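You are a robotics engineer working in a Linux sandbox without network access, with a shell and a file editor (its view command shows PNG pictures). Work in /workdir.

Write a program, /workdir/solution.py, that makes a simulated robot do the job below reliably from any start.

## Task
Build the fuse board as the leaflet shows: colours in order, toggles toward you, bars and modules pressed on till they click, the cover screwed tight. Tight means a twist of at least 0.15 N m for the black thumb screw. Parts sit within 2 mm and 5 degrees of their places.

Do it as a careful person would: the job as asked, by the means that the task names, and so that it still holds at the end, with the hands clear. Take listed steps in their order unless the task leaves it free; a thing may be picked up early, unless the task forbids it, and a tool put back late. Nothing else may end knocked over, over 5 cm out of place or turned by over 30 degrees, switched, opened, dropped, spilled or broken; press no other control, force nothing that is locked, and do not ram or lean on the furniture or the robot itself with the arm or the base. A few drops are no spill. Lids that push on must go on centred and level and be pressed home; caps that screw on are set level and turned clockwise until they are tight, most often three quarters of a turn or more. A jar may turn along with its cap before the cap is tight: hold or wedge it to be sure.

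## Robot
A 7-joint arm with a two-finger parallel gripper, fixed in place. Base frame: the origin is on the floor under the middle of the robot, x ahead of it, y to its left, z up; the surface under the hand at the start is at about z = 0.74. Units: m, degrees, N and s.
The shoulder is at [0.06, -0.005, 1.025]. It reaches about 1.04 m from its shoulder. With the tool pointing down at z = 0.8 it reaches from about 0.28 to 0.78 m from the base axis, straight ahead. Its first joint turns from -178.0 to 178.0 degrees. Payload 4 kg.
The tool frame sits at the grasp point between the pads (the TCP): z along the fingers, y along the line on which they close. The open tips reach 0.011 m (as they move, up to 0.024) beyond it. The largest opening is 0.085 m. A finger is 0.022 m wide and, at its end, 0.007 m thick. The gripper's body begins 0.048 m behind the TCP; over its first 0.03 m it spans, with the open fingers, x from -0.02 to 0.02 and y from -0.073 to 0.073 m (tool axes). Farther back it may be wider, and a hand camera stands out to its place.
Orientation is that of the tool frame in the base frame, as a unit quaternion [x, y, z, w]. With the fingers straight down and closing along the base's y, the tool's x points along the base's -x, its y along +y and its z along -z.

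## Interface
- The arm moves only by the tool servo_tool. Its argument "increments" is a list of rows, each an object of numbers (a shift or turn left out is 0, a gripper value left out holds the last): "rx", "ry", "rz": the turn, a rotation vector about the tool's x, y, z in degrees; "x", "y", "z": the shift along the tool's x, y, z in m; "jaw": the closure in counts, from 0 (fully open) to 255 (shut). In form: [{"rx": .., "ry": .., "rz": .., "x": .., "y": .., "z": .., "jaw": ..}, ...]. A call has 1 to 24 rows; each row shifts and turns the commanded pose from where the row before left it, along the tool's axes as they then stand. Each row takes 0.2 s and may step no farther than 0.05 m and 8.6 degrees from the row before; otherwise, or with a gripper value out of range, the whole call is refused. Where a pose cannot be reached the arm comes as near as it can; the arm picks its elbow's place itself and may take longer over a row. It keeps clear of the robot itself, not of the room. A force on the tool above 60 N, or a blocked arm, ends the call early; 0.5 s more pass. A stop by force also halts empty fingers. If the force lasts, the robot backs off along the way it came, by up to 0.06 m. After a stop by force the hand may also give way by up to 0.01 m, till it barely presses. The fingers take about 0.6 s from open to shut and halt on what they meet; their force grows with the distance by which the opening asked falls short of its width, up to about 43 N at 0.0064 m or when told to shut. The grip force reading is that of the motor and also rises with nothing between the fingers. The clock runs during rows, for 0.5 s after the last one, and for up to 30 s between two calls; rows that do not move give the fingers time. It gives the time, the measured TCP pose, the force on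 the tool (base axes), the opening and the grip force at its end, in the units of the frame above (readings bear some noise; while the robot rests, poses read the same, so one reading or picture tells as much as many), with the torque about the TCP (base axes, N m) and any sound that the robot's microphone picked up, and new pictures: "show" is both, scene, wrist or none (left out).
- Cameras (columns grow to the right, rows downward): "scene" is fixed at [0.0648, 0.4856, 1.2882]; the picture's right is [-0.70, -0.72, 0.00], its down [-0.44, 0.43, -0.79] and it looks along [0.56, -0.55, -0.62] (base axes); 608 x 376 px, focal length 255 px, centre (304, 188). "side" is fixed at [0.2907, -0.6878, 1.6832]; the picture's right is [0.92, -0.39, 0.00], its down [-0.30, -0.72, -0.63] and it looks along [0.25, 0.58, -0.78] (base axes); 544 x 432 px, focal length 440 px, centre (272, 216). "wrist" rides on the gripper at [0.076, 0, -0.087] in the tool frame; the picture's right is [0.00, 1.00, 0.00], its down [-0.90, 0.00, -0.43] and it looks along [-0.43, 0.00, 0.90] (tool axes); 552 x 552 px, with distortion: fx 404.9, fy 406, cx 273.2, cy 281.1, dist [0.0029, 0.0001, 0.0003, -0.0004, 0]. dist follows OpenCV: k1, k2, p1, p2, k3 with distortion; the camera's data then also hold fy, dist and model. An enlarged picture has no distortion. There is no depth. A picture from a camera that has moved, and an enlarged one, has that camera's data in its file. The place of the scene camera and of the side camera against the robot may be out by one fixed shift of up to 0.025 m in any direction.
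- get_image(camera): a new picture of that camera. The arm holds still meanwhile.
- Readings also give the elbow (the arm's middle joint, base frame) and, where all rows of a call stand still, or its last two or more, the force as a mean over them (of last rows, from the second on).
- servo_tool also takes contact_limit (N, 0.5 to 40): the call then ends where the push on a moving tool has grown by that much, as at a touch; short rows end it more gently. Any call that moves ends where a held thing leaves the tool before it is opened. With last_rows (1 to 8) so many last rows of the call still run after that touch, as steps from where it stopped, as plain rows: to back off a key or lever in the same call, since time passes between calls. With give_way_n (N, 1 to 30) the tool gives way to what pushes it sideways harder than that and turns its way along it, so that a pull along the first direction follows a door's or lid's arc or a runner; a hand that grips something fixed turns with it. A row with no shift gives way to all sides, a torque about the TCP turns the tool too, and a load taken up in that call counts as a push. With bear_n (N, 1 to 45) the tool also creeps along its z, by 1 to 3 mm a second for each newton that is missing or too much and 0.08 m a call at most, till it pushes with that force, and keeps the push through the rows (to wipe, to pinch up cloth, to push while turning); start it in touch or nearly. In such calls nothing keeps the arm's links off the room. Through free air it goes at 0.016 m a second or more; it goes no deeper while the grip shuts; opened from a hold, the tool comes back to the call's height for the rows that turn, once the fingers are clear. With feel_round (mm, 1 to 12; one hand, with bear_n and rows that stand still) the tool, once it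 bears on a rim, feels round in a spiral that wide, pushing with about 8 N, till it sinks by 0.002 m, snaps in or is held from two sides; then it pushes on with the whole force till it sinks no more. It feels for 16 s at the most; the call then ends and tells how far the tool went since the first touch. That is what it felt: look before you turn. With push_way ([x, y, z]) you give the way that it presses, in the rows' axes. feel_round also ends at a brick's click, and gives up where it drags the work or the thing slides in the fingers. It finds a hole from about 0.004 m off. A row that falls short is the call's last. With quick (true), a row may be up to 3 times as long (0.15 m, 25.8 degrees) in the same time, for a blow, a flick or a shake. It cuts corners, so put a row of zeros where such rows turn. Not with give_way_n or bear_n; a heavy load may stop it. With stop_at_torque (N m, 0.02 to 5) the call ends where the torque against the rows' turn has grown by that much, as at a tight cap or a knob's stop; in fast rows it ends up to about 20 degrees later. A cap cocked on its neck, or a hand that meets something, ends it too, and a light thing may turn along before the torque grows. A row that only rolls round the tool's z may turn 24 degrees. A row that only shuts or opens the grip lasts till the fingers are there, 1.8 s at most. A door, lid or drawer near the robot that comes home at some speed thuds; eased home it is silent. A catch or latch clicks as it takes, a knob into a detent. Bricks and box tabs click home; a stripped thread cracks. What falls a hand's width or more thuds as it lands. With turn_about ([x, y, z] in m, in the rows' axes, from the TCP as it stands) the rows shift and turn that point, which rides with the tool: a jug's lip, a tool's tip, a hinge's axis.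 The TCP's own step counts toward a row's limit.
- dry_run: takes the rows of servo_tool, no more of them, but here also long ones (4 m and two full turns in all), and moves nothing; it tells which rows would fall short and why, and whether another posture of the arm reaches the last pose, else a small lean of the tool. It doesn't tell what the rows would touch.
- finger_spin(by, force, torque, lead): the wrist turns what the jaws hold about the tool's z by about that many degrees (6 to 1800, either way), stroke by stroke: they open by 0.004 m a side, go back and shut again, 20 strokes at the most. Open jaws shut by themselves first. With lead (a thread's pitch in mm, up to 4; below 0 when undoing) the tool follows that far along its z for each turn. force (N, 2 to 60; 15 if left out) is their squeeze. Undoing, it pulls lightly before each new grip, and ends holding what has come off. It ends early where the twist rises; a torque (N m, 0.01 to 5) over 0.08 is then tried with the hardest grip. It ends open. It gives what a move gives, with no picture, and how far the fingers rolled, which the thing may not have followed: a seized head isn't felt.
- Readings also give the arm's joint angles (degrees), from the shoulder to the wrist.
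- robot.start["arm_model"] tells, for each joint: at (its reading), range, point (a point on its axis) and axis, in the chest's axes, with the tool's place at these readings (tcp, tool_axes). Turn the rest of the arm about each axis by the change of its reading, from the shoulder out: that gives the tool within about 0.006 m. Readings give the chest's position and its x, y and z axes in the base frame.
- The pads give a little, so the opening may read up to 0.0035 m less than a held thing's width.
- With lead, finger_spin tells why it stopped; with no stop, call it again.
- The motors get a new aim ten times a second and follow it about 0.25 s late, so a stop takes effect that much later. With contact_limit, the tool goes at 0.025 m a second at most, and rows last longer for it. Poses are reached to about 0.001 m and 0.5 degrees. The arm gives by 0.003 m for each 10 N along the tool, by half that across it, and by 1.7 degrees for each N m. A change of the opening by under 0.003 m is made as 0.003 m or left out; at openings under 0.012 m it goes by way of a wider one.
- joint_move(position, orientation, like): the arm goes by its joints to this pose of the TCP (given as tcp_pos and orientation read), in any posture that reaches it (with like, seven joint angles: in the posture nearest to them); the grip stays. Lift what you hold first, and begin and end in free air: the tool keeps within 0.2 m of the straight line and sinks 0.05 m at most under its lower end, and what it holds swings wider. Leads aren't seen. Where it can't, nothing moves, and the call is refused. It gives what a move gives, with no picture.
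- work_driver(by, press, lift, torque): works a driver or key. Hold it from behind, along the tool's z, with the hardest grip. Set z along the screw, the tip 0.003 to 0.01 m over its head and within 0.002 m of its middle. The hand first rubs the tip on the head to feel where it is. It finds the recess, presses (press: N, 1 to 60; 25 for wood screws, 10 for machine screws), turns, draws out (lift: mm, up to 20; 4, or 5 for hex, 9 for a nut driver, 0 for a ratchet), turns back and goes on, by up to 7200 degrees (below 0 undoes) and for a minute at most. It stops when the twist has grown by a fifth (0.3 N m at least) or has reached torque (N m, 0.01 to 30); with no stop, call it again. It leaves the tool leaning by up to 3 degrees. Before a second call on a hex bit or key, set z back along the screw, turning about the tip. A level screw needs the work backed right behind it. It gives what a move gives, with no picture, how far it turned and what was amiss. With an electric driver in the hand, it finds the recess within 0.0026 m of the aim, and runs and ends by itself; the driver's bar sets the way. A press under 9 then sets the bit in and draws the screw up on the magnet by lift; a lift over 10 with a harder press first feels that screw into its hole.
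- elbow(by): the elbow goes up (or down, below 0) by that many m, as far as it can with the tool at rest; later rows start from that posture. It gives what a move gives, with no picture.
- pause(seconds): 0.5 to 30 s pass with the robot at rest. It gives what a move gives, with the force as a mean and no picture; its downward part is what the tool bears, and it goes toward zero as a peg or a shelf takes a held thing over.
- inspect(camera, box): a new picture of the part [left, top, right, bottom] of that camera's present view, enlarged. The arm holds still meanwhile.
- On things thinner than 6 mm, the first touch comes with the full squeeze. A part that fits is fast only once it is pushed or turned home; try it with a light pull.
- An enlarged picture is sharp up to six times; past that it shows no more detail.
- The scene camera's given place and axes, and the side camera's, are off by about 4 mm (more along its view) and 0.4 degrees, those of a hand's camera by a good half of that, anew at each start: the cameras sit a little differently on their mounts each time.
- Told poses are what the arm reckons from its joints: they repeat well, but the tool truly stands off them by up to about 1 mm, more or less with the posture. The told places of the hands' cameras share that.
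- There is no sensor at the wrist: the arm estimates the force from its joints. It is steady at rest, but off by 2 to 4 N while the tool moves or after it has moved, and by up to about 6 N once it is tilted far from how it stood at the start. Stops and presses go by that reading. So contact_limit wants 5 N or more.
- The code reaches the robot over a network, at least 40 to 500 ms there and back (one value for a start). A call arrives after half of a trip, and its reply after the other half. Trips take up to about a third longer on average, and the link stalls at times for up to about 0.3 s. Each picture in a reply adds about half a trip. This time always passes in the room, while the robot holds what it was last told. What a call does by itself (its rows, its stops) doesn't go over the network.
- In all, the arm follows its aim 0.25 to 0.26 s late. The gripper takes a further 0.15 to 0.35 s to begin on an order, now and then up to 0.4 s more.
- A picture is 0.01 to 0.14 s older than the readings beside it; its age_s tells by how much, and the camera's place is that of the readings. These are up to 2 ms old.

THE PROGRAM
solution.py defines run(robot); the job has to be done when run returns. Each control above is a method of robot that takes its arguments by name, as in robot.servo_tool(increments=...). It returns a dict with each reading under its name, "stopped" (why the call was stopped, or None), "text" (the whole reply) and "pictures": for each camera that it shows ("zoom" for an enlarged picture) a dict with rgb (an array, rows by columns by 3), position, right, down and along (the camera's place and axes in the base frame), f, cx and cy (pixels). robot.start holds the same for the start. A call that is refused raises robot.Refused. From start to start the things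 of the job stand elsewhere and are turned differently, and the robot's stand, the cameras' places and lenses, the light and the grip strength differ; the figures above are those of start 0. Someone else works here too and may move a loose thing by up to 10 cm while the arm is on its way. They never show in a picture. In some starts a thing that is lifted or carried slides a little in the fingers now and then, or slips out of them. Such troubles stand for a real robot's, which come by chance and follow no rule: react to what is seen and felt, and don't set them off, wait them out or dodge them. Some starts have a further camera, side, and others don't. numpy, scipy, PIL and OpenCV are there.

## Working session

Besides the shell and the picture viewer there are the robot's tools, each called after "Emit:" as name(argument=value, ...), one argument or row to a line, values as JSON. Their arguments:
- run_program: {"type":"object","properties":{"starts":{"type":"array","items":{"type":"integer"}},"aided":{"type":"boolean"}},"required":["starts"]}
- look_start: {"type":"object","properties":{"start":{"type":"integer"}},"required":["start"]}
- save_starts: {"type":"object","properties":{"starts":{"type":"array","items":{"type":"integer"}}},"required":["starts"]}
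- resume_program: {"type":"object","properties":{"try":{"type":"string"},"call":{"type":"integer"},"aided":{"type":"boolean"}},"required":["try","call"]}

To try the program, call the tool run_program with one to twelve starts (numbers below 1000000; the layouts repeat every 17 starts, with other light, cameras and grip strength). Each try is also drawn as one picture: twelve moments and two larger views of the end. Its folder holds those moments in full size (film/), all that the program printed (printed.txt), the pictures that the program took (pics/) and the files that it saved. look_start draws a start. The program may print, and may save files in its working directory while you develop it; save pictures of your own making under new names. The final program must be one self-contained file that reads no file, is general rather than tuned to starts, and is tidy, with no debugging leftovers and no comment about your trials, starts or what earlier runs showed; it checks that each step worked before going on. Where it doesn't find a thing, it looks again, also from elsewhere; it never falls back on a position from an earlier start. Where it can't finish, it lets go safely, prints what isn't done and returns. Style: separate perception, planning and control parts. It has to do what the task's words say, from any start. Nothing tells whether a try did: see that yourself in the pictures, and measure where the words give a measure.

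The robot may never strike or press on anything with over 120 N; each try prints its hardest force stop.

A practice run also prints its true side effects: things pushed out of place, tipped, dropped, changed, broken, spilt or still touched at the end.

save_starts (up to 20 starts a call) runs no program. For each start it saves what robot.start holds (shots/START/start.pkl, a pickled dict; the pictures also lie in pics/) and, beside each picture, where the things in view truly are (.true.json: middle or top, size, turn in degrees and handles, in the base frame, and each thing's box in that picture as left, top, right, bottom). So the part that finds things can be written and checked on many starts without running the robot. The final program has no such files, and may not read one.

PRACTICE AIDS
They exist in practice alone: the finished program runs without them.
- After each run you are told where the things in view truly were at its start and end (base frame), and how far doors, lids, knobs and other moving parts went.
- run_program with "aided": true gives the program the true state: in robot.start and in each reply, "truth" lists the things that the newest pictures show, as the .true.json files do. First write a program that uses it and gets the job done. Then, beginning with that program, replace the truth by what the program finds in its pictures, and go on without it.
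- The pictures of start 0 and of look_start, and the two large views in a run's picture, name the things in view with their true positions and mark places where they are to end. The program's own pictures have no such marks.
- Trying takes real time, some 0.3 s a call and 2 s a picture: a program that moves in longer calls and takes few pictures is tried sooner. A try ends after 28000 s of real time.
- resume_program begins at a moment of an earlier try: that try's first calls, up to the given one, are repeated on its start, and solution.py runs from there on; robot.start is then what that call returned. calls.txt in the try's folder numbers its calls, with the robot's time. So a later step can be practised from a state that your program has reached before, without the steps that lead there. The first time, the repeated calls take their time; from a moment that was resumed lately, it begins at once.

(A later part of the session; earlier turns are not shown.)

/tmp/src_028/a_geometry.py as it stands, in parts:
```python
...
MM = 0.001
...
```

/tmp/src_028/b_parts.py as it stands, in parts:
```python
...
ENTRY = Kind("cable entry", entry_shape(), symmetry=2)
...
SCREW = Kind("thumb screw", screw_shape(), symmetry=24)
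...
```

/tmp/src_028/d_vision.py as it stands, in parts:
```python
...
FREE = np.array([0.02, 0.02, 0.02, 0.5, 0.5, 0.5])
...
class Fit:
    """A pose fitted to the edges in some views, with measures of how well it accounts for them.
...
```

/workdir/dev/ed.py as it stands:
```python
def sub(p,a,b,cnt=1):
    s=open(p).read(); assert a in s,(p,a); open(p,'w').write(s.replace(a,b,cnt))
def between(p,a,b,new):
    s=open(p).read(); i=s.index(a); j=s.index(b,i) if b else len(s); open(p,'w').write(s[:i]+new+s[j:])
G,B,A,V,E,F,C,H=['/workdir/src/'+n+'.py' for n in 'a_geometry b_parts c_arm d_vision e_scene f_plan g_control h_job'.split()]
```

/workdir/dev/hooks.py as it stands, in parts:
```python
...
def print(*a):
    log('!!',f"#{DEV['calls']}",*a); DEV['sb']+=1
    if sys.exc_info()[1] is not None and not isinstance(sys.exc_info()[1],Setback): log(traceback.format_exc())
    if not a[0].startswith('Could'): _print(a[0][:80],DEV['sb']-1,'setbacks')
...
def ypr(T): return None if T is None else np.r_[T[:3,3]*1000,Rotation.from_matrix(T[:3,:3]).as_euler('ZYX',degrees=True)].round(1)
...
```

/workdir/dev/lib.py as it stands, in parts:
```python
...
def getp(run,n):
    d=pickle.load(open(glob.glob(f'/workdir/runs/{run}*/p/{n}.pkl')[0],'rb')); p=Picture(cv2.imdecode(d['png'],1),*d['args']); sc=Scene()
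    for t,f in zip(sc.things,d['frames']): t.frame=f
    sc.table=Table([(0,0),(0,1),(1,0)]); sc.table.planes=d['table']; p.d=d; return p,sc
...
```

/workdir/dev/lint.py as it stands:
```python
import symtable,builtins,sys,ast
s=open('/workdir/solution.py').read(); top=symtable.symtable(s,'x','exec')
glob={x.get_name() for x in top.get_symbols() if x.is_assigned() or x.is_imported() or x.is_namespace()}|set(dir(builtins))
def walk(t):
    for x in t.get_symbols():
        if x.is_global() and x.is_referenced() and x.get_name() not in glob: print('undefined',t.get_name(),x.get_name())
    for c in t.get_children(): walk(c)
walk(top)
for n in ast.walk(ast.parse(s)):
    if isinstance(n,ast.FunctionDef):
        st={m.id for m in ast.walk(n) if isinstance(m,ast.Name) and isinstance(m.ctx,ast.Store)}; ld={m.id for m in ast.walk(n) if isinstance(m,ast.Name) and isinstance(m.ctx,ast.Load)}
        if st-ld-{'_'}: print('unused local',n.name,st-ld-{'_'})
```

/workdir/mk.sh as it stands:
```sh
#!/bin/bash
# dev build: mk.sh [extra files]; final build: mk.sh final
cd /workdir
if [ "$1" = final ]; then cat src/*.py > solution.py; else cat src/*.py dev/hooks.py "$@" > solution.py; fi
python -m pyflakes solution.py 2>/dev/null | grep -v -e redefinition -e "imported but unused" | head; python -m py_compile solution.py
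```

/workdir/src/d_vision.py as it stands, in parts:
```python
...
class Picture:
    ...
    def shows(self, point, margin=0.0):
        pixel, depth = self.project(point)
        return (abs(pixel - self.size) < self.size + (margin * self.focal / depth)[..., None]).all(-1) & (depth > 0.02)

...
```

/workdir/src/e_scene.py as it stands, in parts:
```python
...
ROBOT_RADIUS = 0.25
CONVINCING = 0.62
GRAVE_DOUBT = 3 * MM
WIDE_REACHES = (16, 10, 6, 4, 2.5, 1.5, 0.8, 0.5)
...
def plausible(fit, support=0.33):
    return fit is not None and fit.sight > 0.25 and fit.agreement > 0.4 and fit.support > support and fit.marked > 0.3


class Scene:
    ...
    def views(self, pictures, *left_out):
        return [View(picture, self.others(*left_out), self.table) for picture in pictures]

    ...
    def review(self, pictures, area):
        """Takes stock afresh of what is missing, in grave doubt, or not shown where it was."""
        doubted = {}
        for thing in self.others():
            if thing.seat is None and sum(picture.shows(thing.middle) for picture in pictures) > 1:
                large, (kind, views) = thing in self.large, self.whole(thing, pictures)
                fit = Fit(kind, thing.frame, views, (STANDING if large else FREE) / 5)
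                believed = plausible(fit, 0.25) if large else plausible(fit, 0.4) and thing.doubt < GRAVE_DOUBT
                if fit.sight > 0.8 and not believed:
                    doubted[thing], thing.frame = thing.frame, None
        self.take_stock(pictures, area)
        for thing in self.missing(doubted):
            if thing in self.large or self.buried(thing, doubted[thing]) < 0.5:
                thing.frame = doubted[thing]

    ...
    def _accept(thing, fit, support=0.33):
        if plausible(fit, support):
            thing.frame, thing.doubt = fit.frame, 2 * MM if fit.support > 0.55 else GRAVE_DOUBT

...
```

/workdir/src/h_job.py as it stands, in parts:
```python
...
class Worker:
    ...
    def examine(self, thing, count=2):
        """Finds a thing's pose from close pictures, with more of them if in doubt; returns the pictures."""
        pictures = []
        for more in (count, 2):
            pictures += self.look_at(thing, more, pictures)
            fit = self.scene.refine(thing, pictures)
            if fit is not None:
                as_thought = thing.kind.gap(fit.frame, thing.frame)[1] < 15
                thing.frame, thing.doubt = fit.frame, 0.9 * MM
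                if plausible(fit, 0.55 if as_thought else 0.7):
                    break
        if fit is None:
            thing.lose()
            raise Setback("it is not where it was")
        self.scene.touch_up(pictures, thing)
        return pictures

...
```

```bash
cd /workdir && sed -n '100,135p' <(grep -v '^   #' runs/028_start121/log.txt) | cut -c1-250; cat > dev/t_x.py <<'EOF'
exec(open('/workdir/dev/t_sv.py').read().split("if __name__")[0])
def fs(f): return 'None' if f is None else f'{f.kind.name} {ypr(f.frame)} sc{f.score:.2f} sight{f.sight:.1f} agr{f.agreement:.2f} new{f.news:.2f} sup{f.support:.2f}'
run='028_start121'
P=[getp(run,n)[0] for n in (359,361,363)]; sc=getp(run,363)[1]
for t in sc.parts:
    if t.kind in (ENTRY,SCREW):
        print(t.kind.name,None if t.frame is None else (ypr(t.frame),sum(p.shows(t.middle) for p in P),fs(Fit(t.kind,t.frame,sc.views(P,t),FREE/5))))
EOF
python dev/t_x.py
```

```text
 pick cable entry [  0.    2.5  41.1  90.    0.  180. ] w30 c0.8 lean0
 last_look 349 [0.4 0.5 0. ] sight0.99 agr0.72 sup0.61
 hold 355 [ 0.1 -0.1  0.1  0.1 -0.2  0.1] sup0.54 agr0.75
 put_down [ 680.  -80.  740. -160.    0.    0.] lean0
!! #356 Could not fit the cable entry yet: it slipped out of the fingers.
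 review [359, 361, 363] [('cable entry', array([681.2, -82.2, 738.2,  18.6,   0.6,   1. ])), ('cable entry', array([ 595.5,   60.1,  820.8,  -85.8,   47.1, -174. ])), ('thumb screw', None)]
 refine cable entry [365, 367] [ 595.5   60.1  820.8  -85.8   47.1 -174. ] -> None
 refine cable entry [365, 367, 369, 371] [ 595.5   60.1  820.8  -85.8   47.1 -174. ] -> None
 refine cable entry [374, 376, 379] [ 555.3 -235.4  748.8  -90.5    3.     0.2] -> [ 555.3 -237.5  748.9  -90.2   -0.    -0. ] sight2.8 agr0.78 new0.38 sup0.65 mk1.00
 pick cable entry [ -0.    0.   39.9   0.    0.  180. ] w14 c0.4 lean0
 last_look 383 [0.2 0.1 0. ] sight0.99 agr0.53 sup0.78
 hold 389 [ 0.   0.3 -0.8  0.9 -0.4 -0.1] sup0.75 agr0.71
 hold 391 [-0.1  0.   0.1  0.  -0.   0.2] sup0.72 agr0.74
 adjust [-0.7  1.   0.1 -0. ] gain0.68 err0.5
 line_up lean1 sight0.17 agr0.28 sup0.60 case [520.6  -9.6 -90.1] doubt0.4
 holds True [-0.6  0.4  1.  -0.2  1.6  0.4]
 glance 401 True sight0.94 agr0.58 sup0.55 sight0.19 agr0.31 sup0.57
== 6 fit the cable entry call 401 t 844.5 cpu 159 pics 128
 review [404, 406, 408] [('cable entry', None), ('thumb screw', None)]
 refine cable entry [410, 413, 415] [681.2 -82.2 738.2  18.6   0.6   1. ] -> [681.8 -82.4 740.3  18.8   0.1   0. ] sight3.0 agr0.88 new0.56 sup0.61 mk1.00
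 pick cable entry [ -0.    0.   39.9   0.    0.  180. ] w14 c0.4 lean0
 last_look 418 [-0.6  0.6  0. ] sight1.00 agr0.76 sup0.73
 hold 424 [-0.1 -0.1  0.1 -0.1  0.2  0.2] sup0.79 agr0.75
 hold 426 [-0.  -0.   0.1  0.  -0.2  0. ] sup0.73 agr0.73
 adjust [-0.7  0.5  0.4  0. ] gain0.68 err0.5
 line_up lean0 sight0.19 agr0.37 sup0.61 case [520.3 -10.1 -90.1] doubt0.4
 hold 436 [ 0.3  0.   3.3  0.1 -0.6 -0. ] sup0.73 agr0.72
 adjust [-0.1  0.2  0.3  0. ] gain0.68 err0.5
 line_up lean1 sight0.19 agr0.36 sup0.62 case [520.2 -10.2 -90.1] doubt0.4
 holds True [-0.   0.4 -0.1 -0.4 -0.1  0.1]
 glance 446 True sight0.93 agr0.74 sup0.64 sight0.19 agr0.36 sup0.61
== 7 fit the cable entry call 446 t 927.6 cpu 165 pics 139
 stretch
 review [451, 453, 455, 457, 459, 461, 463, 465, 467, 469, 472, 474, 477] [('cable entry', array([ 554.7, -301.3,  749.2,  -89.4,    0.9,   -2.6])), ('thumb screw', array([441.5, 159.5, 747.2, 179.7,   6. , -61.7]))]
 stretch
 refine cable entry [483, 485, 488] [ 554.7 -301.3  749.2  -89.4    0.9   -2.6] -> [ 554.9 -301.1  749.   -90.2    0.1   -0.1] sight2.8 agr0.77 new0.33 sup0.62 mk1.00
cable entry (array([ 555.3, -235.4,  748.8,  -90.5,    3. ,    0.2]), np.int64(2), 'cable entry [ 554.3 -237.7  746.6  -90.1    1.3    2. ] sc2.94 sight1.4 agr0.72 new0.31 sup0.70')
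cable entry (array([ 553.3, -303.6,  745.1,  -89. ,    0.6,    0. ]), np.int64(2), 'cable entry [ 553.8 -301.3  746.6  -89.8    1.4    0.6] sc3.03 sight1.6 agr0.72 new0.31 sup0.75')
cable entry (array([602.6,  79.7, 766.9,  89.9,  -0. ,  -0. ]), np.int64(2), 'cable entry [603.5  80.4 766.8  89.6  -1.3   0.4] sc2.58 sight1.1 agr0.57 new0.20 sup0.66')
cable entry None
thumb screw (array([499.8, 446. , 754.2,  -1.6,  -1.8,   2.6]), np.int64(0), 'thumb screw [499.8 446.  754.2  -1.6  -1.8   2.6] sc0.50 sight0.0 agr0.00 new0.00 sup0.00')
thumb screw None
```

```bash
cd /workdir && cat > /tmp/e1.py <<'EOF'
exec(open('/workdir/dev/ed.py').read())
sub(E,'''                believed = plausible(fit, 0.25) if large else plausible(fit, 0.4) and thing.doubt < GRAVE_DOUBT
                if fit.sight > 0.8 and not believed:
''','''                support = 0.25 if large else 0.4 if thing.doubt < GRAVE_DOUBT else CREDIBLE
                if fit.sight > 0.8 and not plausible(fit, support):
''')
sub(E,'"""Takes stock afresh of what is missing, in grave doubt, or not shown where it was."""','"""Takes stock afresh of what is missing, or not shown well enough where it was."""')
sub(E,'CONVINCING = 0.62\n','# The share of a shape\'s edges that the pictures have to bear out.\nCREDIBLE, CONVINCING = 0.55, 0.62\n')
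sub(E,'2 * MM if fit.support > 0.55 else GRAVE_DOUBT','2 * MM if fit.support > CREDIBLE else GRAVE_DOUBT')
sub(H,'plausible(fit, 0.55 if as_thought else 0.7)','plausible(fit, CREDIBLE if as_thought else 0.7)')
EOF
python /tmp/e1.py && ./mk.sh && python dev/lint.py; rm -rf /tmp/src_029; cp -r src /tmp/src_029
```

```text
(no output)
```

Emit:
run_program(
  starts=[134,135,136,137,138,139,147,148,150,158],
)

```text
start 134: the program ran to its end; ended at 2460 s after 1200 calls; force stops 0; side effects: none; picture: runs/029_start134/film.png
truly, at the start (base frame, m): fuse board case middle [0.472, -0.026, 0.784], turned -180.0 degrees; black cable entry middle [0.492, -0.177, 0.758], turned -111.0 degrees; black cable entry middle [0.518, -0.301, 0.762], turned -87.0 degrees; black cable entry middle [0.509, -0.365, 0.762], turned -92.0 degrees; black cable entry middle [0.528, -0.501, 0.747], turned 37.0 degrees; white fuse board cover middle [0.64, -0.337, 0.776], turned -92.0 degrees; red isolator module middle [0.706, 0.409, 0.788], turned 177.0 degrees; teal leakage module middle [0.668, 0.324, 0.789], turned -90.0 degrees; black breaker module middle [0.554, 0.363, 0.789], turned -90.0 degrees; yellow breaker module middle [0.554, 0.222, 0.789], turned -90.0 degrees; blue breaker module middle [0.554, 0.269, 0.789], turned -90.0 degrees; orange breaker module middle [0.554, 0.175, 0.789], turned -90.0 degrees; purple breaker module middle [0.554, 0.41, 0.789], turned -90.0 degrees; green breaker module middle [0.554, 0.316, 0.789], turned -90.0 degrees; grey blank module middle [0.706, 0.151, 0.758], turned -53.0 degrees; grey blank module middle [0.636, 0.177, 0.784], turned -178.0 degrees
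truly, at the end (base frame, m): fuse board case middle [0.519, -0.03, 0.784], turned -90.0 degrees; black cable entry middle [0.601, 0.001, 0.781], turned -90.0 degrees; black cable entry middle [0.601, -0.06, 0.781], turned -90.0 degrees; black cable entry middle [0.601, 0.06, 0.781], turned -90.0 degrees; black cable entry middle [0.602, -0.119, 0.781], turned 90.0 degrees; white fuse board cover middle [0.519, -0.03, 0.821], turned -90.0 degrees; red isolator module middle [0.497, 0.061, 0.803], turned -90.0 degrees; teal leakage module middle [0.497, 0.025, 0.804], turned -90.0 degrees; black breaker module middle [0.497, -0.003, 0.804], turned -90.0 degrees; yellow breaker module middle [0.497, -0.021, 0.804], turned -90.0 degrees; blue breaker module middle [0.497, -0.039, 0.804], turned -90.0 degrees; orange breaker module middle [0.497, -0.057, 0.804], turned -90.0 degrees; purple breaker module middle [0.498, -0.074, 0.804], turned -90.0 degrees; green breaker module middle [0.497, -0.093, 0.804], turned -90.0 degrees; grey blank module middle [0.497, -0.128, 0.799], turned 90.0 degrees; grey blank module middle [0.497, -0.11, 0.8], turned 90.0 degrees
The fuse board is built. 2 setbacks

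start 135: the program ran to its end; ended at 2153 s after 1145 calls; force stops 0; side effects: none; picture: runs/029_start135/film.png
truly, at the start (base frame, m): fuse board case middle [0.586, -0.028, 0.784], turned 179.0 degrees; black cable entry middle [0.561, -0.252, 0.762], turned -160.0 degrees; black cable entry middle [0.604, -0.351, 0.762], turned -90.0 degrees; black cable entry middle [0.604, -0.415, 0.762], turned -90.0 degrees; black cable entry middle [0.604, -0.479, 0.762], turned -90.0 degrees; white fuse board cover middle [0.734, -0.383, 0.776], turned -90.0 degrees; red isolator module middle [0.774, 0.346, 0.789], turned -91.0 degrees; teal leakage module middle [0.772, 0.272, 0.789], turned -91.0 degrees; black breaker module middle [0.659, 0.314, 0.789], turned -91.0 degrees; yellow breaker module middle [0.656, 0.173, 0.789], turned -91.0 degrees; blue breaker module middle [0.657, 0.22, 0.789], turned -91.0 degrees; orange breaker module middle [0.654, 0.126, 0.789], turned -91.0 degrees; purple breaker module middle [0.661, 0.361, 0.789], turned -91.0 degrees; green breaker module middle [0.658, 0.267, 0.789], turned -91.0 degrees; grey blank module middle [0.738, 0.214, 0.784], turned 170.0 degrees; grey blank module middle [0.817, 0.204, 0.758], turned 1.0 degrees
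truly, at the end (base frame, m): fuse board case middle [0.518, -0.081, 0.784], turned -90.0 degrees; black cable entry middle [0.601, 0.009, 0.781], turned 90.0 degrees; black cable entry middle [0.601, -0.171, 0.781], turned 90.0 degrees; black cable entry middle [0.601, -0.111, 0.781], turned 90.0 degrees; black cable entry middle [0.601, -0.051, 0.781], turned 90.0 degrees; white fuse board cover middle [0.518, -0.081, 0.821], turned -90.0 degrees; red isolator module middle [0.496, 0.009, 0.803], turned -90.0 degrees; teal leakage module middle [0.496, -0.027, 0.803], turned -90.0 degrees; black breaker module middle [0.497, -0.054, 0.804], turned -90.0 degrees; yellow breaker module middle [0.497, -0.072, 0.804], turned -90.0 degrees; blue breaker module middle [0.497, -0.09, 0.804], turned -90.0 degrees; orange breaker module middle [0.497, -0.108, 0.804], turned -90.0 degrees; purple breaker module middle [0.497, -0.126, 0.804], turned -90.0 degrees; green breaker module middle [0.497, -0.144, 0.804], turned -90.0 degrees; grey blank module middle [0.497, -0.162, 0.8], turned -90.0 degrees; grey blank module middle [0.497, -0.18, 0.8], turned -90.0 degrees
The fuse board is built. 1 setbacks

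start 136: the program ran to its end; ended at 2194 s after 1050 calls; force stops 0; side effects: none; picture: runs/029_start136/film.png
truly, at the start (base frame, m): fuse board case middle [0.655, -0.07, 0.784], turned -90.0 degrees; black cable entry middle [0.567, -0.246, 0.762], turned -175.0 degrees; black cable entry middle [0.608, -0.347, 0.762], turned -93.0 degrees; black cable entry middle [0.604, -0.411, 0.762], turned -93.0 degrees; black cable entry middle [0.601, -0.475, 0.762], turned -93.0 degrees; white fuse board cover middle [0.736, -0.386, 0.776], turned -93.0 degrees; red isolator module middle [0.768, 0.348, 0.789], turned -90.0 degrees; teal leakage module middle [0.768, 0.274, 0.789], turned -90.0 degrees; black breaker module middle [0.654, 0.313, 0.789], turned -90.0 degrees; yellow breaker module middle [0.654, 0.172, 0.789], turned -90.0 degrees; blue breaker module middle [0.654, 0.219, 0.789], turned -90.0 degrees; orange breaker module middle [0.654, 0.125, 0.789], turned -90.0 degrees; purple breaker module middle [0.654, 0.36, 0.789], turned -90.0 degrees; green breaker module middle [0.654, 0.266, 0.789], turned -90.0 degrees; grey blank module middle [0.819, 0.189, 0.758], turned 9.0 degrees; grey blank module middle [0.768, 0.15, 0.785], turned -90.0 degrees
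truly, at the end (base frame, m): fuse board case middle [0.519, -0.069, 0.784], turned -90.0 degrees; black cable entry middle [0.601, 0.021, 0.781], turned -90.0 degrees; black cable entry middle [0.601, -0.159, 0.781], turned -90.0 degrees; black cable entry middle [0.601, -0.099, 0.781], turned 90.0 degrees; black cable entry middle [0.601, -0.039, 0.781], turned 90.0 degrees; white fuse board cover middle [0.519, -0.069, 0.821], turned -90.0 degrees; red isolator module middle [0.497, 0.021, 0.804], turned -90.0 degrees; teal leakage module middle [0.497, -0.014, 0.804], turned -90.0 degrees; black breaker module middle [0.497, -0.042, 0.804], turned -90.0 degrees; yellow breaker module middle [0.497, -0.06, 0.804], turned -90.0 degrees; blue breaker module middle [0.497, -0.078, 0.803], turned -90.0 degrees; orange breaker module middle [0.497, -0.096, 0.803], turned -90.0 degrees; purple breaker module middle [0.497, -0.114, 0.804], turned -90.0 degrees; green breaker module middle [0.497, -0.132, 0.804], turned -90.0 degrees; grey blank module middle [0.496, -0.168, 0.8], turned -90.0 degrees; grey blank module middle [0.496, -0.15, 0.8], turned -90.0 degrees
The fuse board is built. 3 setbacks

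start 137: the program ran to its end; ended at 2612 s after 1275 calls; force stops 0; side effects: none; picture: runs/029_start137/film.png
truly, at the start (base frame, m): fuse board case middle [0.673, -0.137, 0.784], turned -8.0 degrees; black cable entry middle [0.604, -0.337, 0.762], turned -90.0 degrees; black cable entry middle [0.604, -0.401, 0.762], turned -90.0 degrees; black cable entry middle [0.604, -0.465, 0.762], turned -90.0 degrees; black cable entry middle [0.497, -0.291, 0.753], turned -83.0 degrees; white fuse board cover middle [0.734, -0.433, 0.776], turned -90.0 degrees; red isolator module middle [0.763, 0.28, 0.789], turned -94.0 degrees; teal leakage module middle [0.757, 0.207, 0.789], turned -94.0 degrees; black breaker module middle [0.646, 0.254, 0.789], turned -94.0 degrees; yellow breaker module middle [0.635, 0.114, 0.789], turned -94.0 degrees; blue breaker module middle [0.639, 0.161, 0.789], turned -94.0 degrees; orange breaker module middle [0.632, 0.067, 0.789], turned -94.0 degrees; purple breaker module middle [0.65, 0.301, 0.789], turned -94.0 degrees; green breaker module middle [0.643, 0.208, 0.789], turned -94.0 degrees; grey blank module middle [0.752, 0.139, 0.785], turned -94.0 degrees; grey blank module middle [0.778, 0.038, 0.758], turned -52.0 degrees
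truly, at the end (base frame, m): fuse board case middle [0.52, -0.129, 0.784], turned -90.0 degrees; black cable entry middle [0.602, -0.219, 0.781], turned 90.0 degrees; black cable entry middle [0.603, -0.159, 0.781], turned 90.0 degrees; black cable entry middle [0.602, -0.099, 0.781], turned -90.0 degrees; black cable entry middle [0.602, -0.039, 0.781], turned 90.0 degrees; white fuse board cover middle [0.52, -0.128, 0.821], turned -89.0 degrees; red isolator module middle [0.498, -0.039, 0.803], turned -90.0 degrees; teal leakage module middle [0.497, -0.076, 0.804], turned -90.0 degrees; black breaker module middle [0.498, -0.103, 0.804], turned -90.0 degrees; yellow breaker module middle [0.498, -0.121, 0.804], turned -90.0 degrees; blue breaker module middle [0.498, -0.139, 0.804], turned -90.0 degrees; orange breaker module middle [0.498, -0.157, 0.804], turned -90.0 degrees; purple breaker module middle [0.498, -0.175, 0.804], turned -90.0 degrees; green breaker module middle [0.498, -0.192, 0.804], turned -90.0 degrees; grey blank module middle [0.498, -0.21, 0.8], turned -90.0 degrees; grey blank module middle [0.498, -0.228, 0.8], turned -90.0 degrees
The fuse board is built. 4 setbacks

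start 138: the program ran to its end; ended at 2258 s after 1158 calls; force stops 0; side effects: none; picture: runs/029_start138/film.png
truly, at the start (base frame, m): fuse board case middle [0.561, -0.016, 0.784], turned -4.0 degrees; black cable entry middle [0.554, -0.237, 0.762], turned -90.0 degrees; black cable entry middle [0.554, -0.301, 0.762], turned -90.0 degrees; black cable entry middle [0.52, -0.177, 0.753], turned 21.0 degrees; black cable entry middle [0.492, -0.492, 0.753], turned 132.0 degrees; white fuse board cover middle [0.684, -0.333, 0.776], turned -90.0 degrees; red isolator module middle [0.784, 0.43, 0.764], turned 0.0 degrees; teal leakage module middle [0.718, 0.324, 0.789], turned -90.0 degrees; black breaker module middle [0.604, 0.363, 0.789], turned -90.0 degrees; yellow breaker module middle [0.604, 0.222, 0.789], turned -90.0 degrees; blue breaker module middle [0.604, 0.269, 0.789], turned -90.0 degrees; orange breaker module middle [0.604, 0.175, 0.789], turned -90.0 degrees; purple breaker module middle [0.604, 0.41, 0.789], turned -90.0 degrees; green breaker module middle [0.604, 0.316, 0.789], turned -90.0 degrees; grey blank module middle [0.718, 0.256, 0.785], turned -90.0 degrees; grey blank module middle [0.767, 0.151, 0.758], turned -48.0 degrees
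truly, at the end (base frame, m): fuse board case middle [0.571, -0.009, 0.784], turned -90.0 degrees; black cable entry middle [0.654, -0.099, 0.781], turned 90.0 degrees; black cable entry middle [0.654, -0.038, 0.781], turned -90.0 degrees; black cable entry middle [0.654, 0.021, 0.781], turned 90.0 degrees; black cable entry middle [0.654, 0.082, 0.781], turned 90.0 degrees; white fuse board cover middle [0.571, -0.008, 0.821], turned -90.0 degrees; red isolator module middle [0.549, 0.082, 0.804], turned -90.0 degrees; teal leakage module middle [0.549, 0.046, 0.804], turned -90.0 degrees; black breaker module middle [0.549, 0.019, 0.804], turned -90.0 degrees; yellow breaker module middle [0.549, 0.0, 0.804], turned -90.0 degrees; blue breaker module middle [0.549, -0.018, 0.804], turned -90.0 degrees; orange breaker module middle [0.549, -0.036, 0.804], turned -90.0 degrees; purple breaker module middle [0.549, -0.054, 0.804], turned -90.0 degrees; green breaker module middle [0.549, -0.072, 0.804], turned -90.0 degrees; grey blank module middle [0.549, -0.089, 0.799], turned -90.0 degrees; grey blank module middle [0.549, -0.107, 0.8], turned 90.0 degrees
The fuse board is built. 3 setbacks

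start 139: the program ran to its end; ended at 1927 s after 1061 calls; force stops 0; side effects: none; picture: runs/029_start139/film.png
truly, at the start (base frame, m): fuse board case middle [0.594, -0.134, 0.784], turned -10.0 degrees; black cable entry middle [0.498, -0.28, 0.753], turned -8.0 degrees; black cable entry middle [0.554, -0.401, 0.762], turned -90.0 degrees; black cable entry middle [0.554, -0.465, 0.762], turned -90.0 degrees; black cable entry middle [0.554, -0.529, 0.762], turned -90.0 degrees; white fuse board cover middle [0.684, -0.433, 0.776], turned -90.0 degrees; red isolator module middle [0.718, 0.298, 0.789], turned -90.0 degrees; teal leakage module middle [0.718, 0.224, 0.789], turned -90.0 degrees; black breaker module middle [0.604, 0.263, 0.789], turned -90.0 degrees; yellow breaker module middle [0.604, 0.122, 0.789], turned -90.0 degrees; blue breaker module middle [0.604, 0.169, 0.789], turned -90.0 degrees; orange breaker module middle [0.604, 0.075, 0.789], turned -90.0 degrees; purple breaker module middle [0.604, 0.31, 0.789], turned -90.0 degrees; green breaker module middle [0.604, 0.216, 0.789], turned -90.0 degrees; grey blank module middle [0.76, 0.045, 0.757], turned -90.0 degrees; grey blank module middle [0.765, 0.127, 0.758], turned -3.0 degrees
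truly, at the end (base frame, m): fuse board case middle [0.52, -0.109, 0.784], turned -90.0 degrees; black cable entry middle [0.602, -0.019, 0.781], turned 90.0 degrees; black cable entry middle [0.602, -0.079, 0.781], turned -90.0 degrees; black cable entry middle [0.602, -0.199, 0.781], turned -90.0 degrees; black cable entry middle [0.602, -0.139, 0.781], turned -90.0 degrees; white fuse board cover middle [0.52, -0.11, 0.821], turned -90.0 degrees; red isolator module middle [0.497, -0.019, 0.804], turned -90.0 degrees; teal leakage module middle [0.497, -0.055, 0.803], turned -90.0 degrees; black breaker module middle [0.498, -0.082, 0.803], turned -90.0 degrees; yellow breaker module middle [0.498, -0.1, 0.803], turned -90.0 degrees; blue breaker module middle [0.498, -0.118, 0.804], turned -90.0 degrees; orange breaker module middle [0.498, -0.136, 0.803], turned -90.0 degrees; purple breaker module middle [0.498, -0.154, 0.804], turned -90.0 degrees; green breaker module middle [0.498, -0.172, 0.803], turned -90.0 degrees; grey blank module middle [0.498, -0.19, 0.799], turned -90.0 degrees; grey blank module middle [0.498, -0.208, 0.799], turned -90.0 degrees
The fuse board is built. 0 setbacks

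start 147: the program ran to its end; ended at 2177 s after 1119 calls; force stops 0; side effects: none; picture: runs/029_start147/film.png
truly, at the start (base frame, m): fuse board case middle [0.633, -0.071, 0.784], turned -158.0 degrees; black cable entry middle [0.625, -0.305, 0.762], turned 94.0 degrees; black cable entry middle [0.604, -0.351, 0.762], turned -90.0 degrees; black cable entry middle [0.604, -0.415, 0.762], turned -90.0 degrees; black cable entry middle [0.604, -0.479, 0.762], turned -90.0 degrees; white fuse board cover middle [0.734, -0.383, 0.776], turned -90.0 degrees; red isolator module middle [0.838, 0.347, 0.763], turned 0.0 degrees; teal leakage module middle [0.768, 0.274, 0.789], turned -90.0 degrees; black breaker module middle [0.654, 0.313, 0.789], turned -90.0 degrees; yellow breaker module middle [0.654, 0.172, 0.789], turned -90.0 degrees; blue breaker module middle [0.654, 0.219, 0.789], turned -90.0 degrees; orange breaker module middle [0.654, 0.125, 0.789], turned -90.0 degrees; purple breaker module middle [0.654, 0.36, 0.789], turned -90.0 degrees; green breaker module middle [0.654, 0.266, 0.789], turned -90.0 degrees; grey blank module middle [0.768, 0.206, 0.785], turned -90.0 degrees; grey blank module middle [0.819, 0.142, 0.758], turned -4.0 degrees
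truly, at the end (base frame, m): fuse board case middle [0.52, -0.08, 0.784], turned -90.0 degrees; black cable entry middle [0.603, -0.169, 0.781], turned -90.0 degrees; black cable entry middle [0.603, -0.11, 0.781], turned -90.0 degrees; black cable entry middle [0.603, -0.05, 0.781], turned -90.0 degrees; black cable entry middle [0.602, 0.01, 0.781], turned -90.0 degrees; white fuse board cover middle [0.736, -0.384, 0.776], turned -90.0 degrees; red isolator module middle [0.498, 0.01, 0.804], turned -90.0 degrees; teal leakage module middle [0.498, -0.025, 0.803], turned -89.0 degrees; black breaker module middle [0.498, -0.053, 0.804], turned -90.0 degrees; yellow breaker module middle [0.499, -0.071, 0.804], turned -90.0 degrees; blue breaker module middle [0.499, -0.089, 0.804], turned -90.0 degrees; orange breaker module middle [0.499, -0.107, 0.804], turned -90.0 degrees; purple breaker module middle [0.499, -0.125, 0.804], turned -90.0 degrees; green breaker module middle [0.499, -0.143, 0.804], turned -90.0 degrees; grey blank module middle [0.499, -0.161, 0.799], turned -90.0 degrees; grey blank module middle [0.499, -0.179, 0.8], turned -90.0 degrees
Not done: fit the comb; fit the cover; fit the thumb screw; fit the thumb screw; 0 setbacks

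start 148: the program ran to its end; ended at 2096 s after 1076 calls; force stops 0; side effects: none; picture: runs/029_start148/film.png
truly, at the start (base frame, m): fuse board case middle [0.609, -0.144, 0.784], turned -5.0 degrees; black cable entry middle [0.554, -0.337, 0.762], turned -90.0 degrees; black cable entry middle [0.554, -0.401, 0.762], turned -90.0 degrees; black cable entry middle [0.554, -0.465, 0.762], turned -90.0 degrees; black cable entry middle [0.554, -0.529, 0.762], turned -90.0 degrees; white fuse board cover middle [0.684, -0.433, 0.776], turned -90.0 degrees; red isolator module middle [0.718, 0.298, 0.789], turned -90.0 degrees; teal leakage module middle [0.718, 0.224, 0.789], turned -90.0 degrees; black breaker module middle [0.604, 0.263, 0.789], turned -90.0 degrees; yellow breaker module middle [0.604, 0.122, 0.789], turned -90.0 degrees; blue breaker module middle [0.604, 0.169, 0.789], turned -90.0 degrees; orange breaker module middle [0.604, 0.075, 0.789], turned -90.0 degrees; purple breaker module middle [0.604, 0.31, 0.789], turned -90.0 degrees; green breaker module middle [0.604, 0.216, 0.789], turned -90.0 degrees; grey blank module middle [0.775, 0.166, 0.757], turned 0.0 degrees; grey blank module middle [0.718, 0.1, 0.785], turned -90.0 degrees
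truly, at the end (base frame, m): fuse board case middle [0.51, -0.13, 0.784], turned -90.0 degrees; black cable entry middle [0.593, -0.159, 0.781], turned 90.0 degrees; black cable entry middle [0.593, -0.099, 0.781], turned 91.0 degrees; black cable entry middle [0.593, -0.039, 0.781], turned 90.0 degrees; black cable entry middle [0.593, -0.219, 0.781], turned 90.0 degrees; white fuse board cover middle [0.511, -0.129, 0.821], turned -90.0 degrees; red isolator module middle [0.488, -0.039, 0.803], turned -90.0 degrees; teal leakage module middle [0.488, -0.075, 0.804], turned -90.0 degrees; black breaker module middle [0.488, -0.103, 0.804], turned -90.0 degrees; yellow breaker module middle [0.488, -0.12, 0.804], turned -90.0 degrees; blue breaker module middle [0.489, -0.138, 0.804], turned -90.0 degrees; orange breaker module middle [0.489, -0.156, 0.804], turned -90.0 degrees; purple breaker module middle [0.489, -0.174, 0.804], turned -90.0 degrees; green breaker module middle [0.489, -0.192, 0.804], turned -90.0 degrees; grey blank module middle [0.489, -0.228, 0.8], turned -90.0 degrees; grey blank module middle [0.489, -0.211, 0.8], turned 90.0 degrees
The fuse board is built. 2 setbacks

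start 150: the program ran to its end; ended at 1664 s after 991 calls; force stops 0; side effects: none; picture: runs/029_start150/film.png
truly, at the start (base frame, m): fuse board case middle [0.515, -0.16, 0.784], turned -90.0 degrees; black cable entry middle [0.507, -0.387, 0.762], turned -91.0 degrees; black cable entry middle [0.643, -0.3, 0.753], turned 50.0 degrees; black cable entry middle [0.505, -0.515, 0.762], turned -91.0 degrees; black cable entry middle [0.52, -0.619, 0.762], turned -68.0 degrees; white fuse board cover middle [0.635, -0.485, 0.776], turned -91.0 degrees; red isolator module middle [0.668, 0.248, 0.789], turned -90.0 degrees; teal leakage module middle [0.668, 0.174, 0.789], turned -90.0 degrees; black breaker module middle [0.554, 0.213, 0.789], turned -90.0 degrees; yellow breaker module middle [0.554, 0.072, 0.789], turned -90.0 degrees; blue breaker module middle [0.554, 0.119, 0.789], turned -90.0 degrees; orange breaker module middle [0.554, 0.025, 0.789], turned -90.0 degrees; purple breaker module middle [0.554, 0.26, 0.789], turned -90.0 degrees; green breaker module middle [0.554, 0.166, 0.789], turned -90.0 degrees; grey blank module middle [0.683, 0.292, 0.779], turned 102.0 degrees; grey blank module middle [0.734, 0.083, 0.755], turned 0.0 degrees
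truly, at the end (base frame, m): fuse board case middle [0.515, -0.16, 0.784], turned -90.0 degrees; black cable entry middle [0.597, -0.13, 0.781], turned -90.0 degrees; black cable entry middle [0.597, -0.249, 0.781], turned -90.0 degrees; black cable entry middle [0.597, -0.069, 0.781], turned 90.0 degrees; black cable entry middle [0.597, -0.189, 0.781], turned 90.0 degrees; white fuse board cover middle [0.515, -0.16, 0.821], turned -90.0 degrees; red isolator module middle [0.492, -0.07, 0.803], turned -90.0 degrees; teal leakage module middle [0.492, -0.106, 0.804], turned -90.0 degrees; black breaker module middle [0.493, -0.133, 0.803], turned -90.0 degrees; yellow breaker module middle [0.493, -0.151, 0.803], turned -90.0 degrees; blue breaker module middle [0.493, -0.169, 0.804], turned -90.0 degrees; orange breaker module middle [0.493, -0.187, 0.803], turned -90.0 degrees; purple breaker module middle [0.493, -0.205, 0.803], turned -90.0 degrees; green breaker module middle [0.493, -0.223, 0.804], turned -90.0 degrees; grey blank module middle [0.493, -0.241, 0.8], turned -90.0 degrees; grey blank module middle [0.493, -0.259, 0.799], turned -90.0 degrees
The fuse board is built. 0 setbacks

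start 158: the program ran to its end; ended at 2161 s after 1050 calls; force stops 0; side effects: none; picture: runs/029_start158/film.png
truly, at the start (base frame, m): fuse board case middle [0.555, 0.03, 0.784], turned -90.0 degrees; black cable entry middle [0.482, -0.131, 0.752], turned 180.0 degrees; black cable entry middle [0.504, -0.251, 0.762], turned -90.0 degrees; black cable entry middle [0.504, -0.315, 0.762], turned -90.0 degrees; black cable entry middle [0.504, -0.379, 0.762], turned -90.0 degrees; white fuse board cover middle [0.634, -0.283, 0.776], turned -90.0 degrees; red isolator module middle [0.668, 0.448, 0.789], turned -90.0 degrees; teal leakage module middle [0.668, 0.374, 0.789], turned -90.0 degrees; black breaker module middle [0.554, 0.413, 0.789], turned -90.0 degrees; yellow breaker module middle [0.554, 0.272, 0.789], turned -90.0 degrees; blue breaker module middle [0.554, 0.319, 0.789], turned -90.0 degrees; orange breaker module middle [0.554, 0.225, 0.789], turned -90.0 degrees; purple breaker module middle [0.554, 0.46, 0.789], turned -90.0 degrees; green breaker module middle [0.554, 0.366, 0.789], turned -90.0 degrees; grey blank module middle [0.715, 0.32, 0.758], turned 15.0 degrees; grey blank module middle [0.67, 0.221, 0.784], turned -98.0 degrees
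truly, at the end (base frame, m): fuse board case middle [0.555, 0.03, 0.784], turned -90.0 degrees; black cable entry middle [0.638, -0.06, 0.781], turned 90.0 degrees; black cable entry middle [0.638, 0.06, 0.781], turned -90.0 degrees; black cable entry middle [0.638, 0.0, 0.781], turned -90.0 degrees; black cable entry middle [0.638, 0.12, 0.781], turned -90.0 degrees; white fuse board cover middle [0.634, -0.283, 0.776], turned -90.0 degrees; red isolator module middle [0.533, 0.121, 0.804], turned -90.0 degrees; teal leakage module middle [0.533, 0.085, 0.804], turned -90.0 degrees; black breaker module middle [0.534, 0.058, 0.804], turned -90.0 degrees; yellow breaker module middle [0.534, 0.039, 0.804], turned -90.0 degrees; blue breaker module middle [0.534, 0.021, 0.804], turned -90.0 degrees; orange breaker module middle [0.534, 0.003, 0.804], turned -90.0 degrees; purple breaker module middle [0.534, -0.015, 0.804], turned -90.0 degrees; green breaker module middle [0.534, -0.033, 0.804], turned -90.0 degrees; grey blank module middle [0.533, -0.068, 0.799], turned 90.0 degrees; grey blank module middle [0.533, -0.05, 0.799], turned -90.0 degrees
Not done: fit the comb; fit the cover; fit the thumb screw; fit the thumb screw; 1 setbacks
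```

```bash
cd /workdir; for r in 147 158; do echo "--- $r"; grep '  S comb' runs/029_start$r/log.txt; grep -v '^   #' runs/029_start$r/log.txt | sed -n '/fit the comb call/,$p' | cut -c1-230 | head -50; done
```

```text
--- 147
  S comb [420.7 152.5 744.2 111.1   1.2  93.2] 2.0
== 19 fit the comb call 728 t 1441.0 cpu 126 pics 180
 refine comb [730, 732] [420.7 152.5 744.2 111.1   1.2  93.2] -> [420.4 151.8 744.1 110.7   0.2  90.2] sight2.0 agr0.85 new0.85 sup0.71 mk1.00
 pick comb [  0.   23.8  21.5  90.  -90.    0. ] w30 c2.1 lean0
 last_look 734 [-0.6  0.   0.1] sight0.61 agr0.66 sup0.67
 hold 740 [-0.2  0.   0.6  0.1 -0.3 -0.1] sup0.65 agr0.53
 put_down [ 442.   194.6  745.  -160.     0.    90. ] lean0
 hold 742 [ 0.1 -0.   0.2  0.1 -0.5  0.1] sup0.67 agr0.52
 refine comb [749, 751] [ 441.6  194.6  743.7 -159.7    0.    90.1] -> [ 440.6  195.3  744.5 -159.7   -0.    90.2] sight2.0 agr0.83 new0.83 sup0.70 mk1.00
 pick comb [  0.   17.8  34.   90.   30.  180. ] w30 c2.6 lean60
 last_look 754 [ 1.7 -1.3  0.3] sight1.00 agr0.76 sup0.74
 hold 760 [-1.5  0.   0.1 -0.1  1.2 -0.1] sup0.73 agr0.71
 put_down [ 525.   477.1  745.  -120.     0.    90. ] lean59
 hold 763 [ 0.1 -0.1 -0.1 -0.  -0.1 -0. ] sup0.74 agr0.72
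 refine comb [770, 772] [ 525.   477.3  744.1 -120.2    0.    90. ] -> [ 525.   477.5  743.7 -120.2   -0.1   90.2] sight2.0 agr0.84 new0.84 sup0.72 mk1.00
 pick comb [  0.   23.8  21.5  90.  -90.    0. ] w30 c2.1 lean0
 last_look 774 [-1.2 -1.  -0. ] sight0.62 agr0.66 sup0.67
 hold 780 [-0.4  0.  -0.1  0.   0.2 -0. ] sup0.64 agr0.51
 put_down [ 525.   477.1  745.  -120.     0.    90. ] lean0
 hold 782 [-0.2 -0.   0.2  0.   0.  -0. ] sup0.63 agr0.50
 refine comb [789, 792] [ 526.1  476.5  743.6 -120.2    0.    90. ] -> [ 525.1  476.6  743.4 -120.1   -0.1   90.4] sight2.0 agr0.83 new0.82 sup0.73 mk1.00
 pick comb [  0.   23.8  21.5 -90.   90.    0. ] w30 c2.1 lean0
 last_look 794 [0.4 0.  0.1] sight1.00 agr0.74 sup0.63
 hold 800 [-0.5  0.  -0.5  0.1  1.4 -0.1] sup0.68 agr0.74
 put_down [ 525.   477.1  745.  -120.     0.    90. ] lean1
 hold 802 [-0.1  0.1  0.1  0.1  0.3  0. ] sup0.69 agr0.72
 refine comb [809, 811] [ 524.2  478.1  744.1 -120.     0.    90. ] -> [ 524.2  477.7  743.5 -119.9   -0.1   90.2] sight2.0 agr0.83 new0.83 sup0.72 mk1.00
 pick comb [  0.   24.5  15.3  90.  -75.    0. ] w30 c2.0 lean15
 last_look 813 [-0.8 -1.2  0. ] sight0.59 agr0.64 sup0.68
 hold 819 [ 0.3  0.2 -0.7  0.1  0.3 -0. ] sup0.59 agr0.52
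 put_down [ 525.   477.1  745.  -120.     0.    90. ] lean15
 hold 821 [ 0.1  0.1 -0.2  0.2 -0.  -0. ] sup0.57 agr0.53
 refine comb [828, 831] [ 525.1  477.4  744.1 -119.7   -0.5   90. ] -> [ 525.5  477.2  743.9 -119.3   -0.1   90.3] sight2.0 agr0.82 new0.81 sup0.64 mk1.00
 pick comb [  0.   24.5  15.3 -90.   75.    0. ] w30 c2.0 lean15
 last_look 833 [-0.2 -0.8 -0.1] sight1.00 agr0.75 sup0.69
 hold 839 [-1.  -0.1 -0.2 -0.   1.7  0.1] sup0.67 agr0.70
 put_down [ 525.   477.1  745.  -120.     0.    90. ] lean17
 hold 841 [-0.  -0.   0.1  0.  -0.1  0. ] sup0.66 agr0.71
 refine comb [848, 850] [ 525.   476.6  744.3 -120.2    0.2   90.1] -> [ 525.4  476.5  743.2 -120.2   -0.1   90.2] sight2.0 agr0.85 new0.85 sup0.72 mk1.00
 pick comb [  0.   25.3  22.2 -90.  -60.  180. ] w30 c2.7 lean30
 last_look 852 [-0.6 -1.4  0.2] sight1.00 agr0.74 sup0.50
 hold 858 [-0.   0.1 -0.6 -0.1 -0.9 -0.1] sup0.64 agr0.62
 put_down [ 525.   477.1  745.  -120.     0.    90. ] lean29
 hold 860 [-0.5  0.   0.  -0.   1.   0. ] sup0.67 agr0.64
 refine comb [867, 870] [ 524.7  477.6  744.3 -120.     0.    89.9] -> [ 523.9  477.2  743.4 -119.9   -0.1   90.4] sight2.0 agr0.82 new0.82 sup0.72 mk1.00
 pick comb [  0.   25.3  22.2  90.   60.  180. ] w30 c2.7 lean30
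 last_look 872 [0.9 0.  0.1] sight1.00 agr0.72 sup0.71
 hold 878 [-0.5 -0.1 -0.9 -0.3  1.2  0.1] sup0.80 agr0.69
 put_down [ 525.   477.1  745.  -120.     0.    90. ] lean29
 hold 880 [-0.2 -0.1 -0.  -0.1  0.4 -0. ] sup0.79 agr0.68
 refine comb [887, 889] [ 525.2  477.1  744.  -119.9    0.2   90.2] -> [ 525.5  477.   743.  -120.    -0.1   90.3] sight2.0 agr0.85 new0.84 sup0.72 mk1.00
--- 158
  S comb [438.9 275.5 753.8 -90.5   0.1 118.5] 0.9000000000000001
== 19 fit the comb call 662 t 1367.0 cpu 119 pics 163
 refine comb [664, 666] [438.9 275.5 753.8 -90.5   0.1 118.5] -> [438.7 275.3 754.1 -90.1  -0.4 117.8] sight2.0 agr0.81 new0.75 sup0.68 mk1.00
 blocker thumb screw
 refine thumb screw [668, 670] [393.8 229.  753.4 -10.6   0.4  -0.7] -> [393.9 228.8 753.4 -14.1   0.1  -0.3] sight2.0 agr0.80 new0.52 sup0.65 mk1.00
 pick thumb screw [  0.    0.   29.3  90.    0.  180. ] w25 c1.1 lean0
 last_look 672 [ 0.5  0.2 -0. ] sight1.00 agr0.74 sup0.59
 put_down [360.   80.  753.3 160.    0.    0. ] lean0
 refine comb [686, 688] [438.7 275.3 754.1 -90.1  -0.4 117.8] -> [438.5 275.6 753.7 -90.1   0.1 118. ] sight2.0 agr0.80 new0.76 sup0.70 mk1.00
 pick comb [  0.   24.5  15.3  90.  -75.    0. ] w30 c2.0 lean13
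 last_look 691 [0.5 0.5 0.1] sight0.66 agr0.61 sup0.64
 hold 697 [ 0.1  0.1  0.9  0.1  0.6 -0.1] sup0.63 agr0.50
 put_down [ 323.7  275.6  745.  -140.     0.    90. ] lean14
 hold 700 [ 0.5  0.1 -0.3  0.1 -0.4  0.1] sup0.63 agr0.52
 refine comb [707, 709] [ 322.9  276.2  744.3 -140.     0.    90.1] -> [ 324.   276.6  745.1 -139.8    0.1   90.4] sight2.0 agr0.84 new0.83 sup0.72 mk1.00
 pick comb [  0.   17.7  27.8  90.   30.  180. ] w30 c1.6 lean60
 last_look 712 [-1.1  0.8 -0.2] sight1.00 agr0.77 sup0.65
 hold 718 [ 0.6 -0.1  0.2  0.   1.2 -0.1] sup0.71 agr0.69
 put_down [ 323.7  275.6  745.  -140.     0.    90. ] lean59
 hold 720 [-0.3 -0.   0.5 -0.   0.1 -0. ] sup0.71 agr0.70
 refine comb [727, 729] [ 323.6  275.7  745.2 -139.8   -0.    90.5] -> [ 324.1  276.4  745.9 -139.9    0.1   90.6] sight2.0 agr0.84 new0.84 sup0.73 mk1.00
 pick comb [  0.   17.7  27.8  90.   30.  180. ] w30 c1.6 lean61
 last_look 731 [-1.1  0.8 -0.3] sight1.00 agr0.75 sup0.72
 hold 737 [ 0.3 -0.   0.7 -0.2  0.7  0. ] sup0.71 agr0.69
 put_down [ 325.   477.1  745.  -120.     0.    90. ] lean59
 hold 740 [-0.4 -0.   0.6  0.   0.   0. ] sup0.73 agr0.69
 refine comb [747, 749] [ 325.2  477.3  745.3 -120.3    0.1   90.2] -> [ 325.5  477.7  745.6 -120.3    0.1   90.4] sight2.0 agr0.82 new0.82 sup0.70 mk1.00
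 pick comb [  0.   17.7  27.8  90.   30.  180. ] w30 c1.6 lean60
 last_look 751 [-0.9  0.4 -0.2] sight1.00 agr0.75 sup0.70
 hold 757 [-0.5  0.   0.4 -0.1  1.   0.2] sup0.73 agr0.68
 put_down [ 325.   477.1  745.  -120.     0.    90. ] lean59
 hold 759 [-0.2 -0.   0.2 -0.   0.1 -0. ] sup0.73 agr0.68
 refine comb [766, 768] [ 324.3  477.8  745.2 -120.     0.    90. ] -> [ 324.7  478.1  745.3 -119.9    0.1   90.4] sight2.0 agr0.83 new0.83 sup0.70 mk1.00
 pick comb [  0.   17.7  27.8  90.   30.  180. ] w30 c1.6 lean60
 last_look 770 [-0.9  0.6 -0.2] sight1.00 agr0.75 sup0.68
 hold 776 [-0.2 -0.   0.4 -0.2  1.1  0.3] sup0.72 agr0.68
 put_down [ 325.   477.1  745.  -120.     0.    90. ] lean59
 hold 778 [-0.2  0.   0.3  0.   0.   0. ] sup0.72 agr0.70
 refine comb [785, 787] [ 325.4  477.3  745.1 -119.9    0.1   90.3] -> [ 325.7  477.5  745.2 -120.     0.1   90.4] sight2.0 agr0.83 new0.83 sup0.70 mk1.00
 pick comb [  0.   17.7  27.8  90.   30.  180. ] w30 c1.6 lean60
 last_look 789 [-1.   0.5 -0.2] sight1.00 agr0.76 sup0.68
 hold 795 [-0.6 -0.  -0.  -0.1  1.   0.1] sup0.72 agr0.68
 put_down [ 325.   477.1  745.  -120.     0.    90. ] lean59
 hold 797 [-0. -0. -0. -0.  0. -0.] sup0.72 agr0.68
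 refine comb [804, 806] [ 324.9  477.8  745.  -120.     0.    89.9] -> [ 324.8  478.2  745.3 -120.1    0.1   90.3] sight2.0 agr0.83 new0.83 sup0.69 mk1.00
 pick comb [  0.   17.7  27.8  90.   30.  180. ] w30 c1.6 lean60
 last_look 808 [-0.8  0.5 -0.2] sight1.00 agr0.75 sup0.68
 hold 814 [-0.3  0.   0.4  0.2  1.8 -0.2] sup0.72 agr0.66
 put_down [ 325.   477.1  745.  -120.     0.    90. ] lean58
 hold 816 [-0.3  0.   0.4  0.   0.1  0. ] sup0.73 agr0.68
 refine comb [823, 825] [ 325.2  477.2  745.1 -120.     0.1   90. ] -> [ 325.7  477.7  745.3 -119.9    0.1   90.4] sight2.0 agr0.83 new0.83 sup0.70 mk1.00
```

```bash
cd /workdir && grep -H -e '^!!' -e suppressed -e Traceback -e REFUSED runs/029_*/log.txt | grep -v 'is built' | cut -c10-200; grep -H '^== 1 ' runs/029_*/log.txt | cut -c10-200
```

```text
start134/log.txt:!! #77 Could not fit the blue bar yet: it slid in the fingers.
start134/log.txt:!! #177 Could not fit the green bar yet: it slid in the fingers.
start135/log.txt:!! #978 Could not tighten the thumb screw yet: something is in the fingers' way.
start136/log.txt:!! #70 Could not fit the blue bar yet: it slid in the fingers.
start136/log.txt:!! #355 Could not fit the black breaker yet: it slid in the fingers.
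start136/log.txt:!! #415 Could not fit the blue breaker yet: it slid in the fingers.
start137/log.txt:!! #46 Could not stand the case facing the robot yet: it slipped out of the fingers.
start137/log.txt:!! #159 Could not fit the green bar yet: it slid in the fingers.
start137/log.txt:!! #468 Could not fit the blue breaker yet: it slid in the fingers.
start137/log.txt:!! #782 Could not fit the thumb screw yet: it is not where it was.
start138/log.txt:!! #133 Could not fit the green bar yet: it slipped out of the fingers.
start138/log.txt:!! #384 Could not fit the red isolator yet: it slipped out of the fingers.
start138/log.txt:!! #575 Could not fit the orange breaker yet: it slipped out of the fingers.
start147/log.txt:!! #1119 Not done: fit the comb; fit the cover; fit the thumb screw; fit the thumb screw; tighten the thumb screw; tighten the thumb screw.
start148/log.txt:!! #719 Could not fit the thumb screw yet: it slipped out of the fingers.
start148/log.txt:!! #817 Could not fit the thumb screw yet: it slid in the fingers.
start158/log.txt:!! #101 Could not fit the green bar yet: it does not sit in the fingers as it should.
start158/log.txt:!! #1050 Not done: fit the comb; fit the cover; fit the thumb screw; fit the thumb screw; tighten the thumb screw; tighten the thumb screw.
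start134/log.txt:== 1 stand the case facing the robot call 34 t 95.4 cpu 57 pics 16
start135/log.txt:== 1 stand the case facing the robot call 32 t 53.2 cpu 55 pics 14
start136/log.txt:== 1 stand the case facing the robot call 30 t 57.3 cpu 53 pics 14
start137/log.txt:== 1 stand the case facing the robot call 30 t 53.5 cpu 51 pics 14
start138/log.txt:== 1 stand the case facing the robot call 30 t 50.4 cpu 54 pics 14
start139/log.txt:== 1 stand the case facing the robot call 34 t 87.4 cpu 53 pics 16
start147/log.txt:== 1 stand the case facing the robot call 35 t 92.5 cpu 60 pics 16
start148/log.txt:== 1 stand the case facing the robot call 40 t 105.8 cpu 49 pics 18
start150/log.txt:== 1 stand the case facing the robot call 30 t 44.3 cpu 52 pics 14
start158/log.txt:== 1 stand the case facing the robot call 46 t 122.4 cpu 57 pics 20
```

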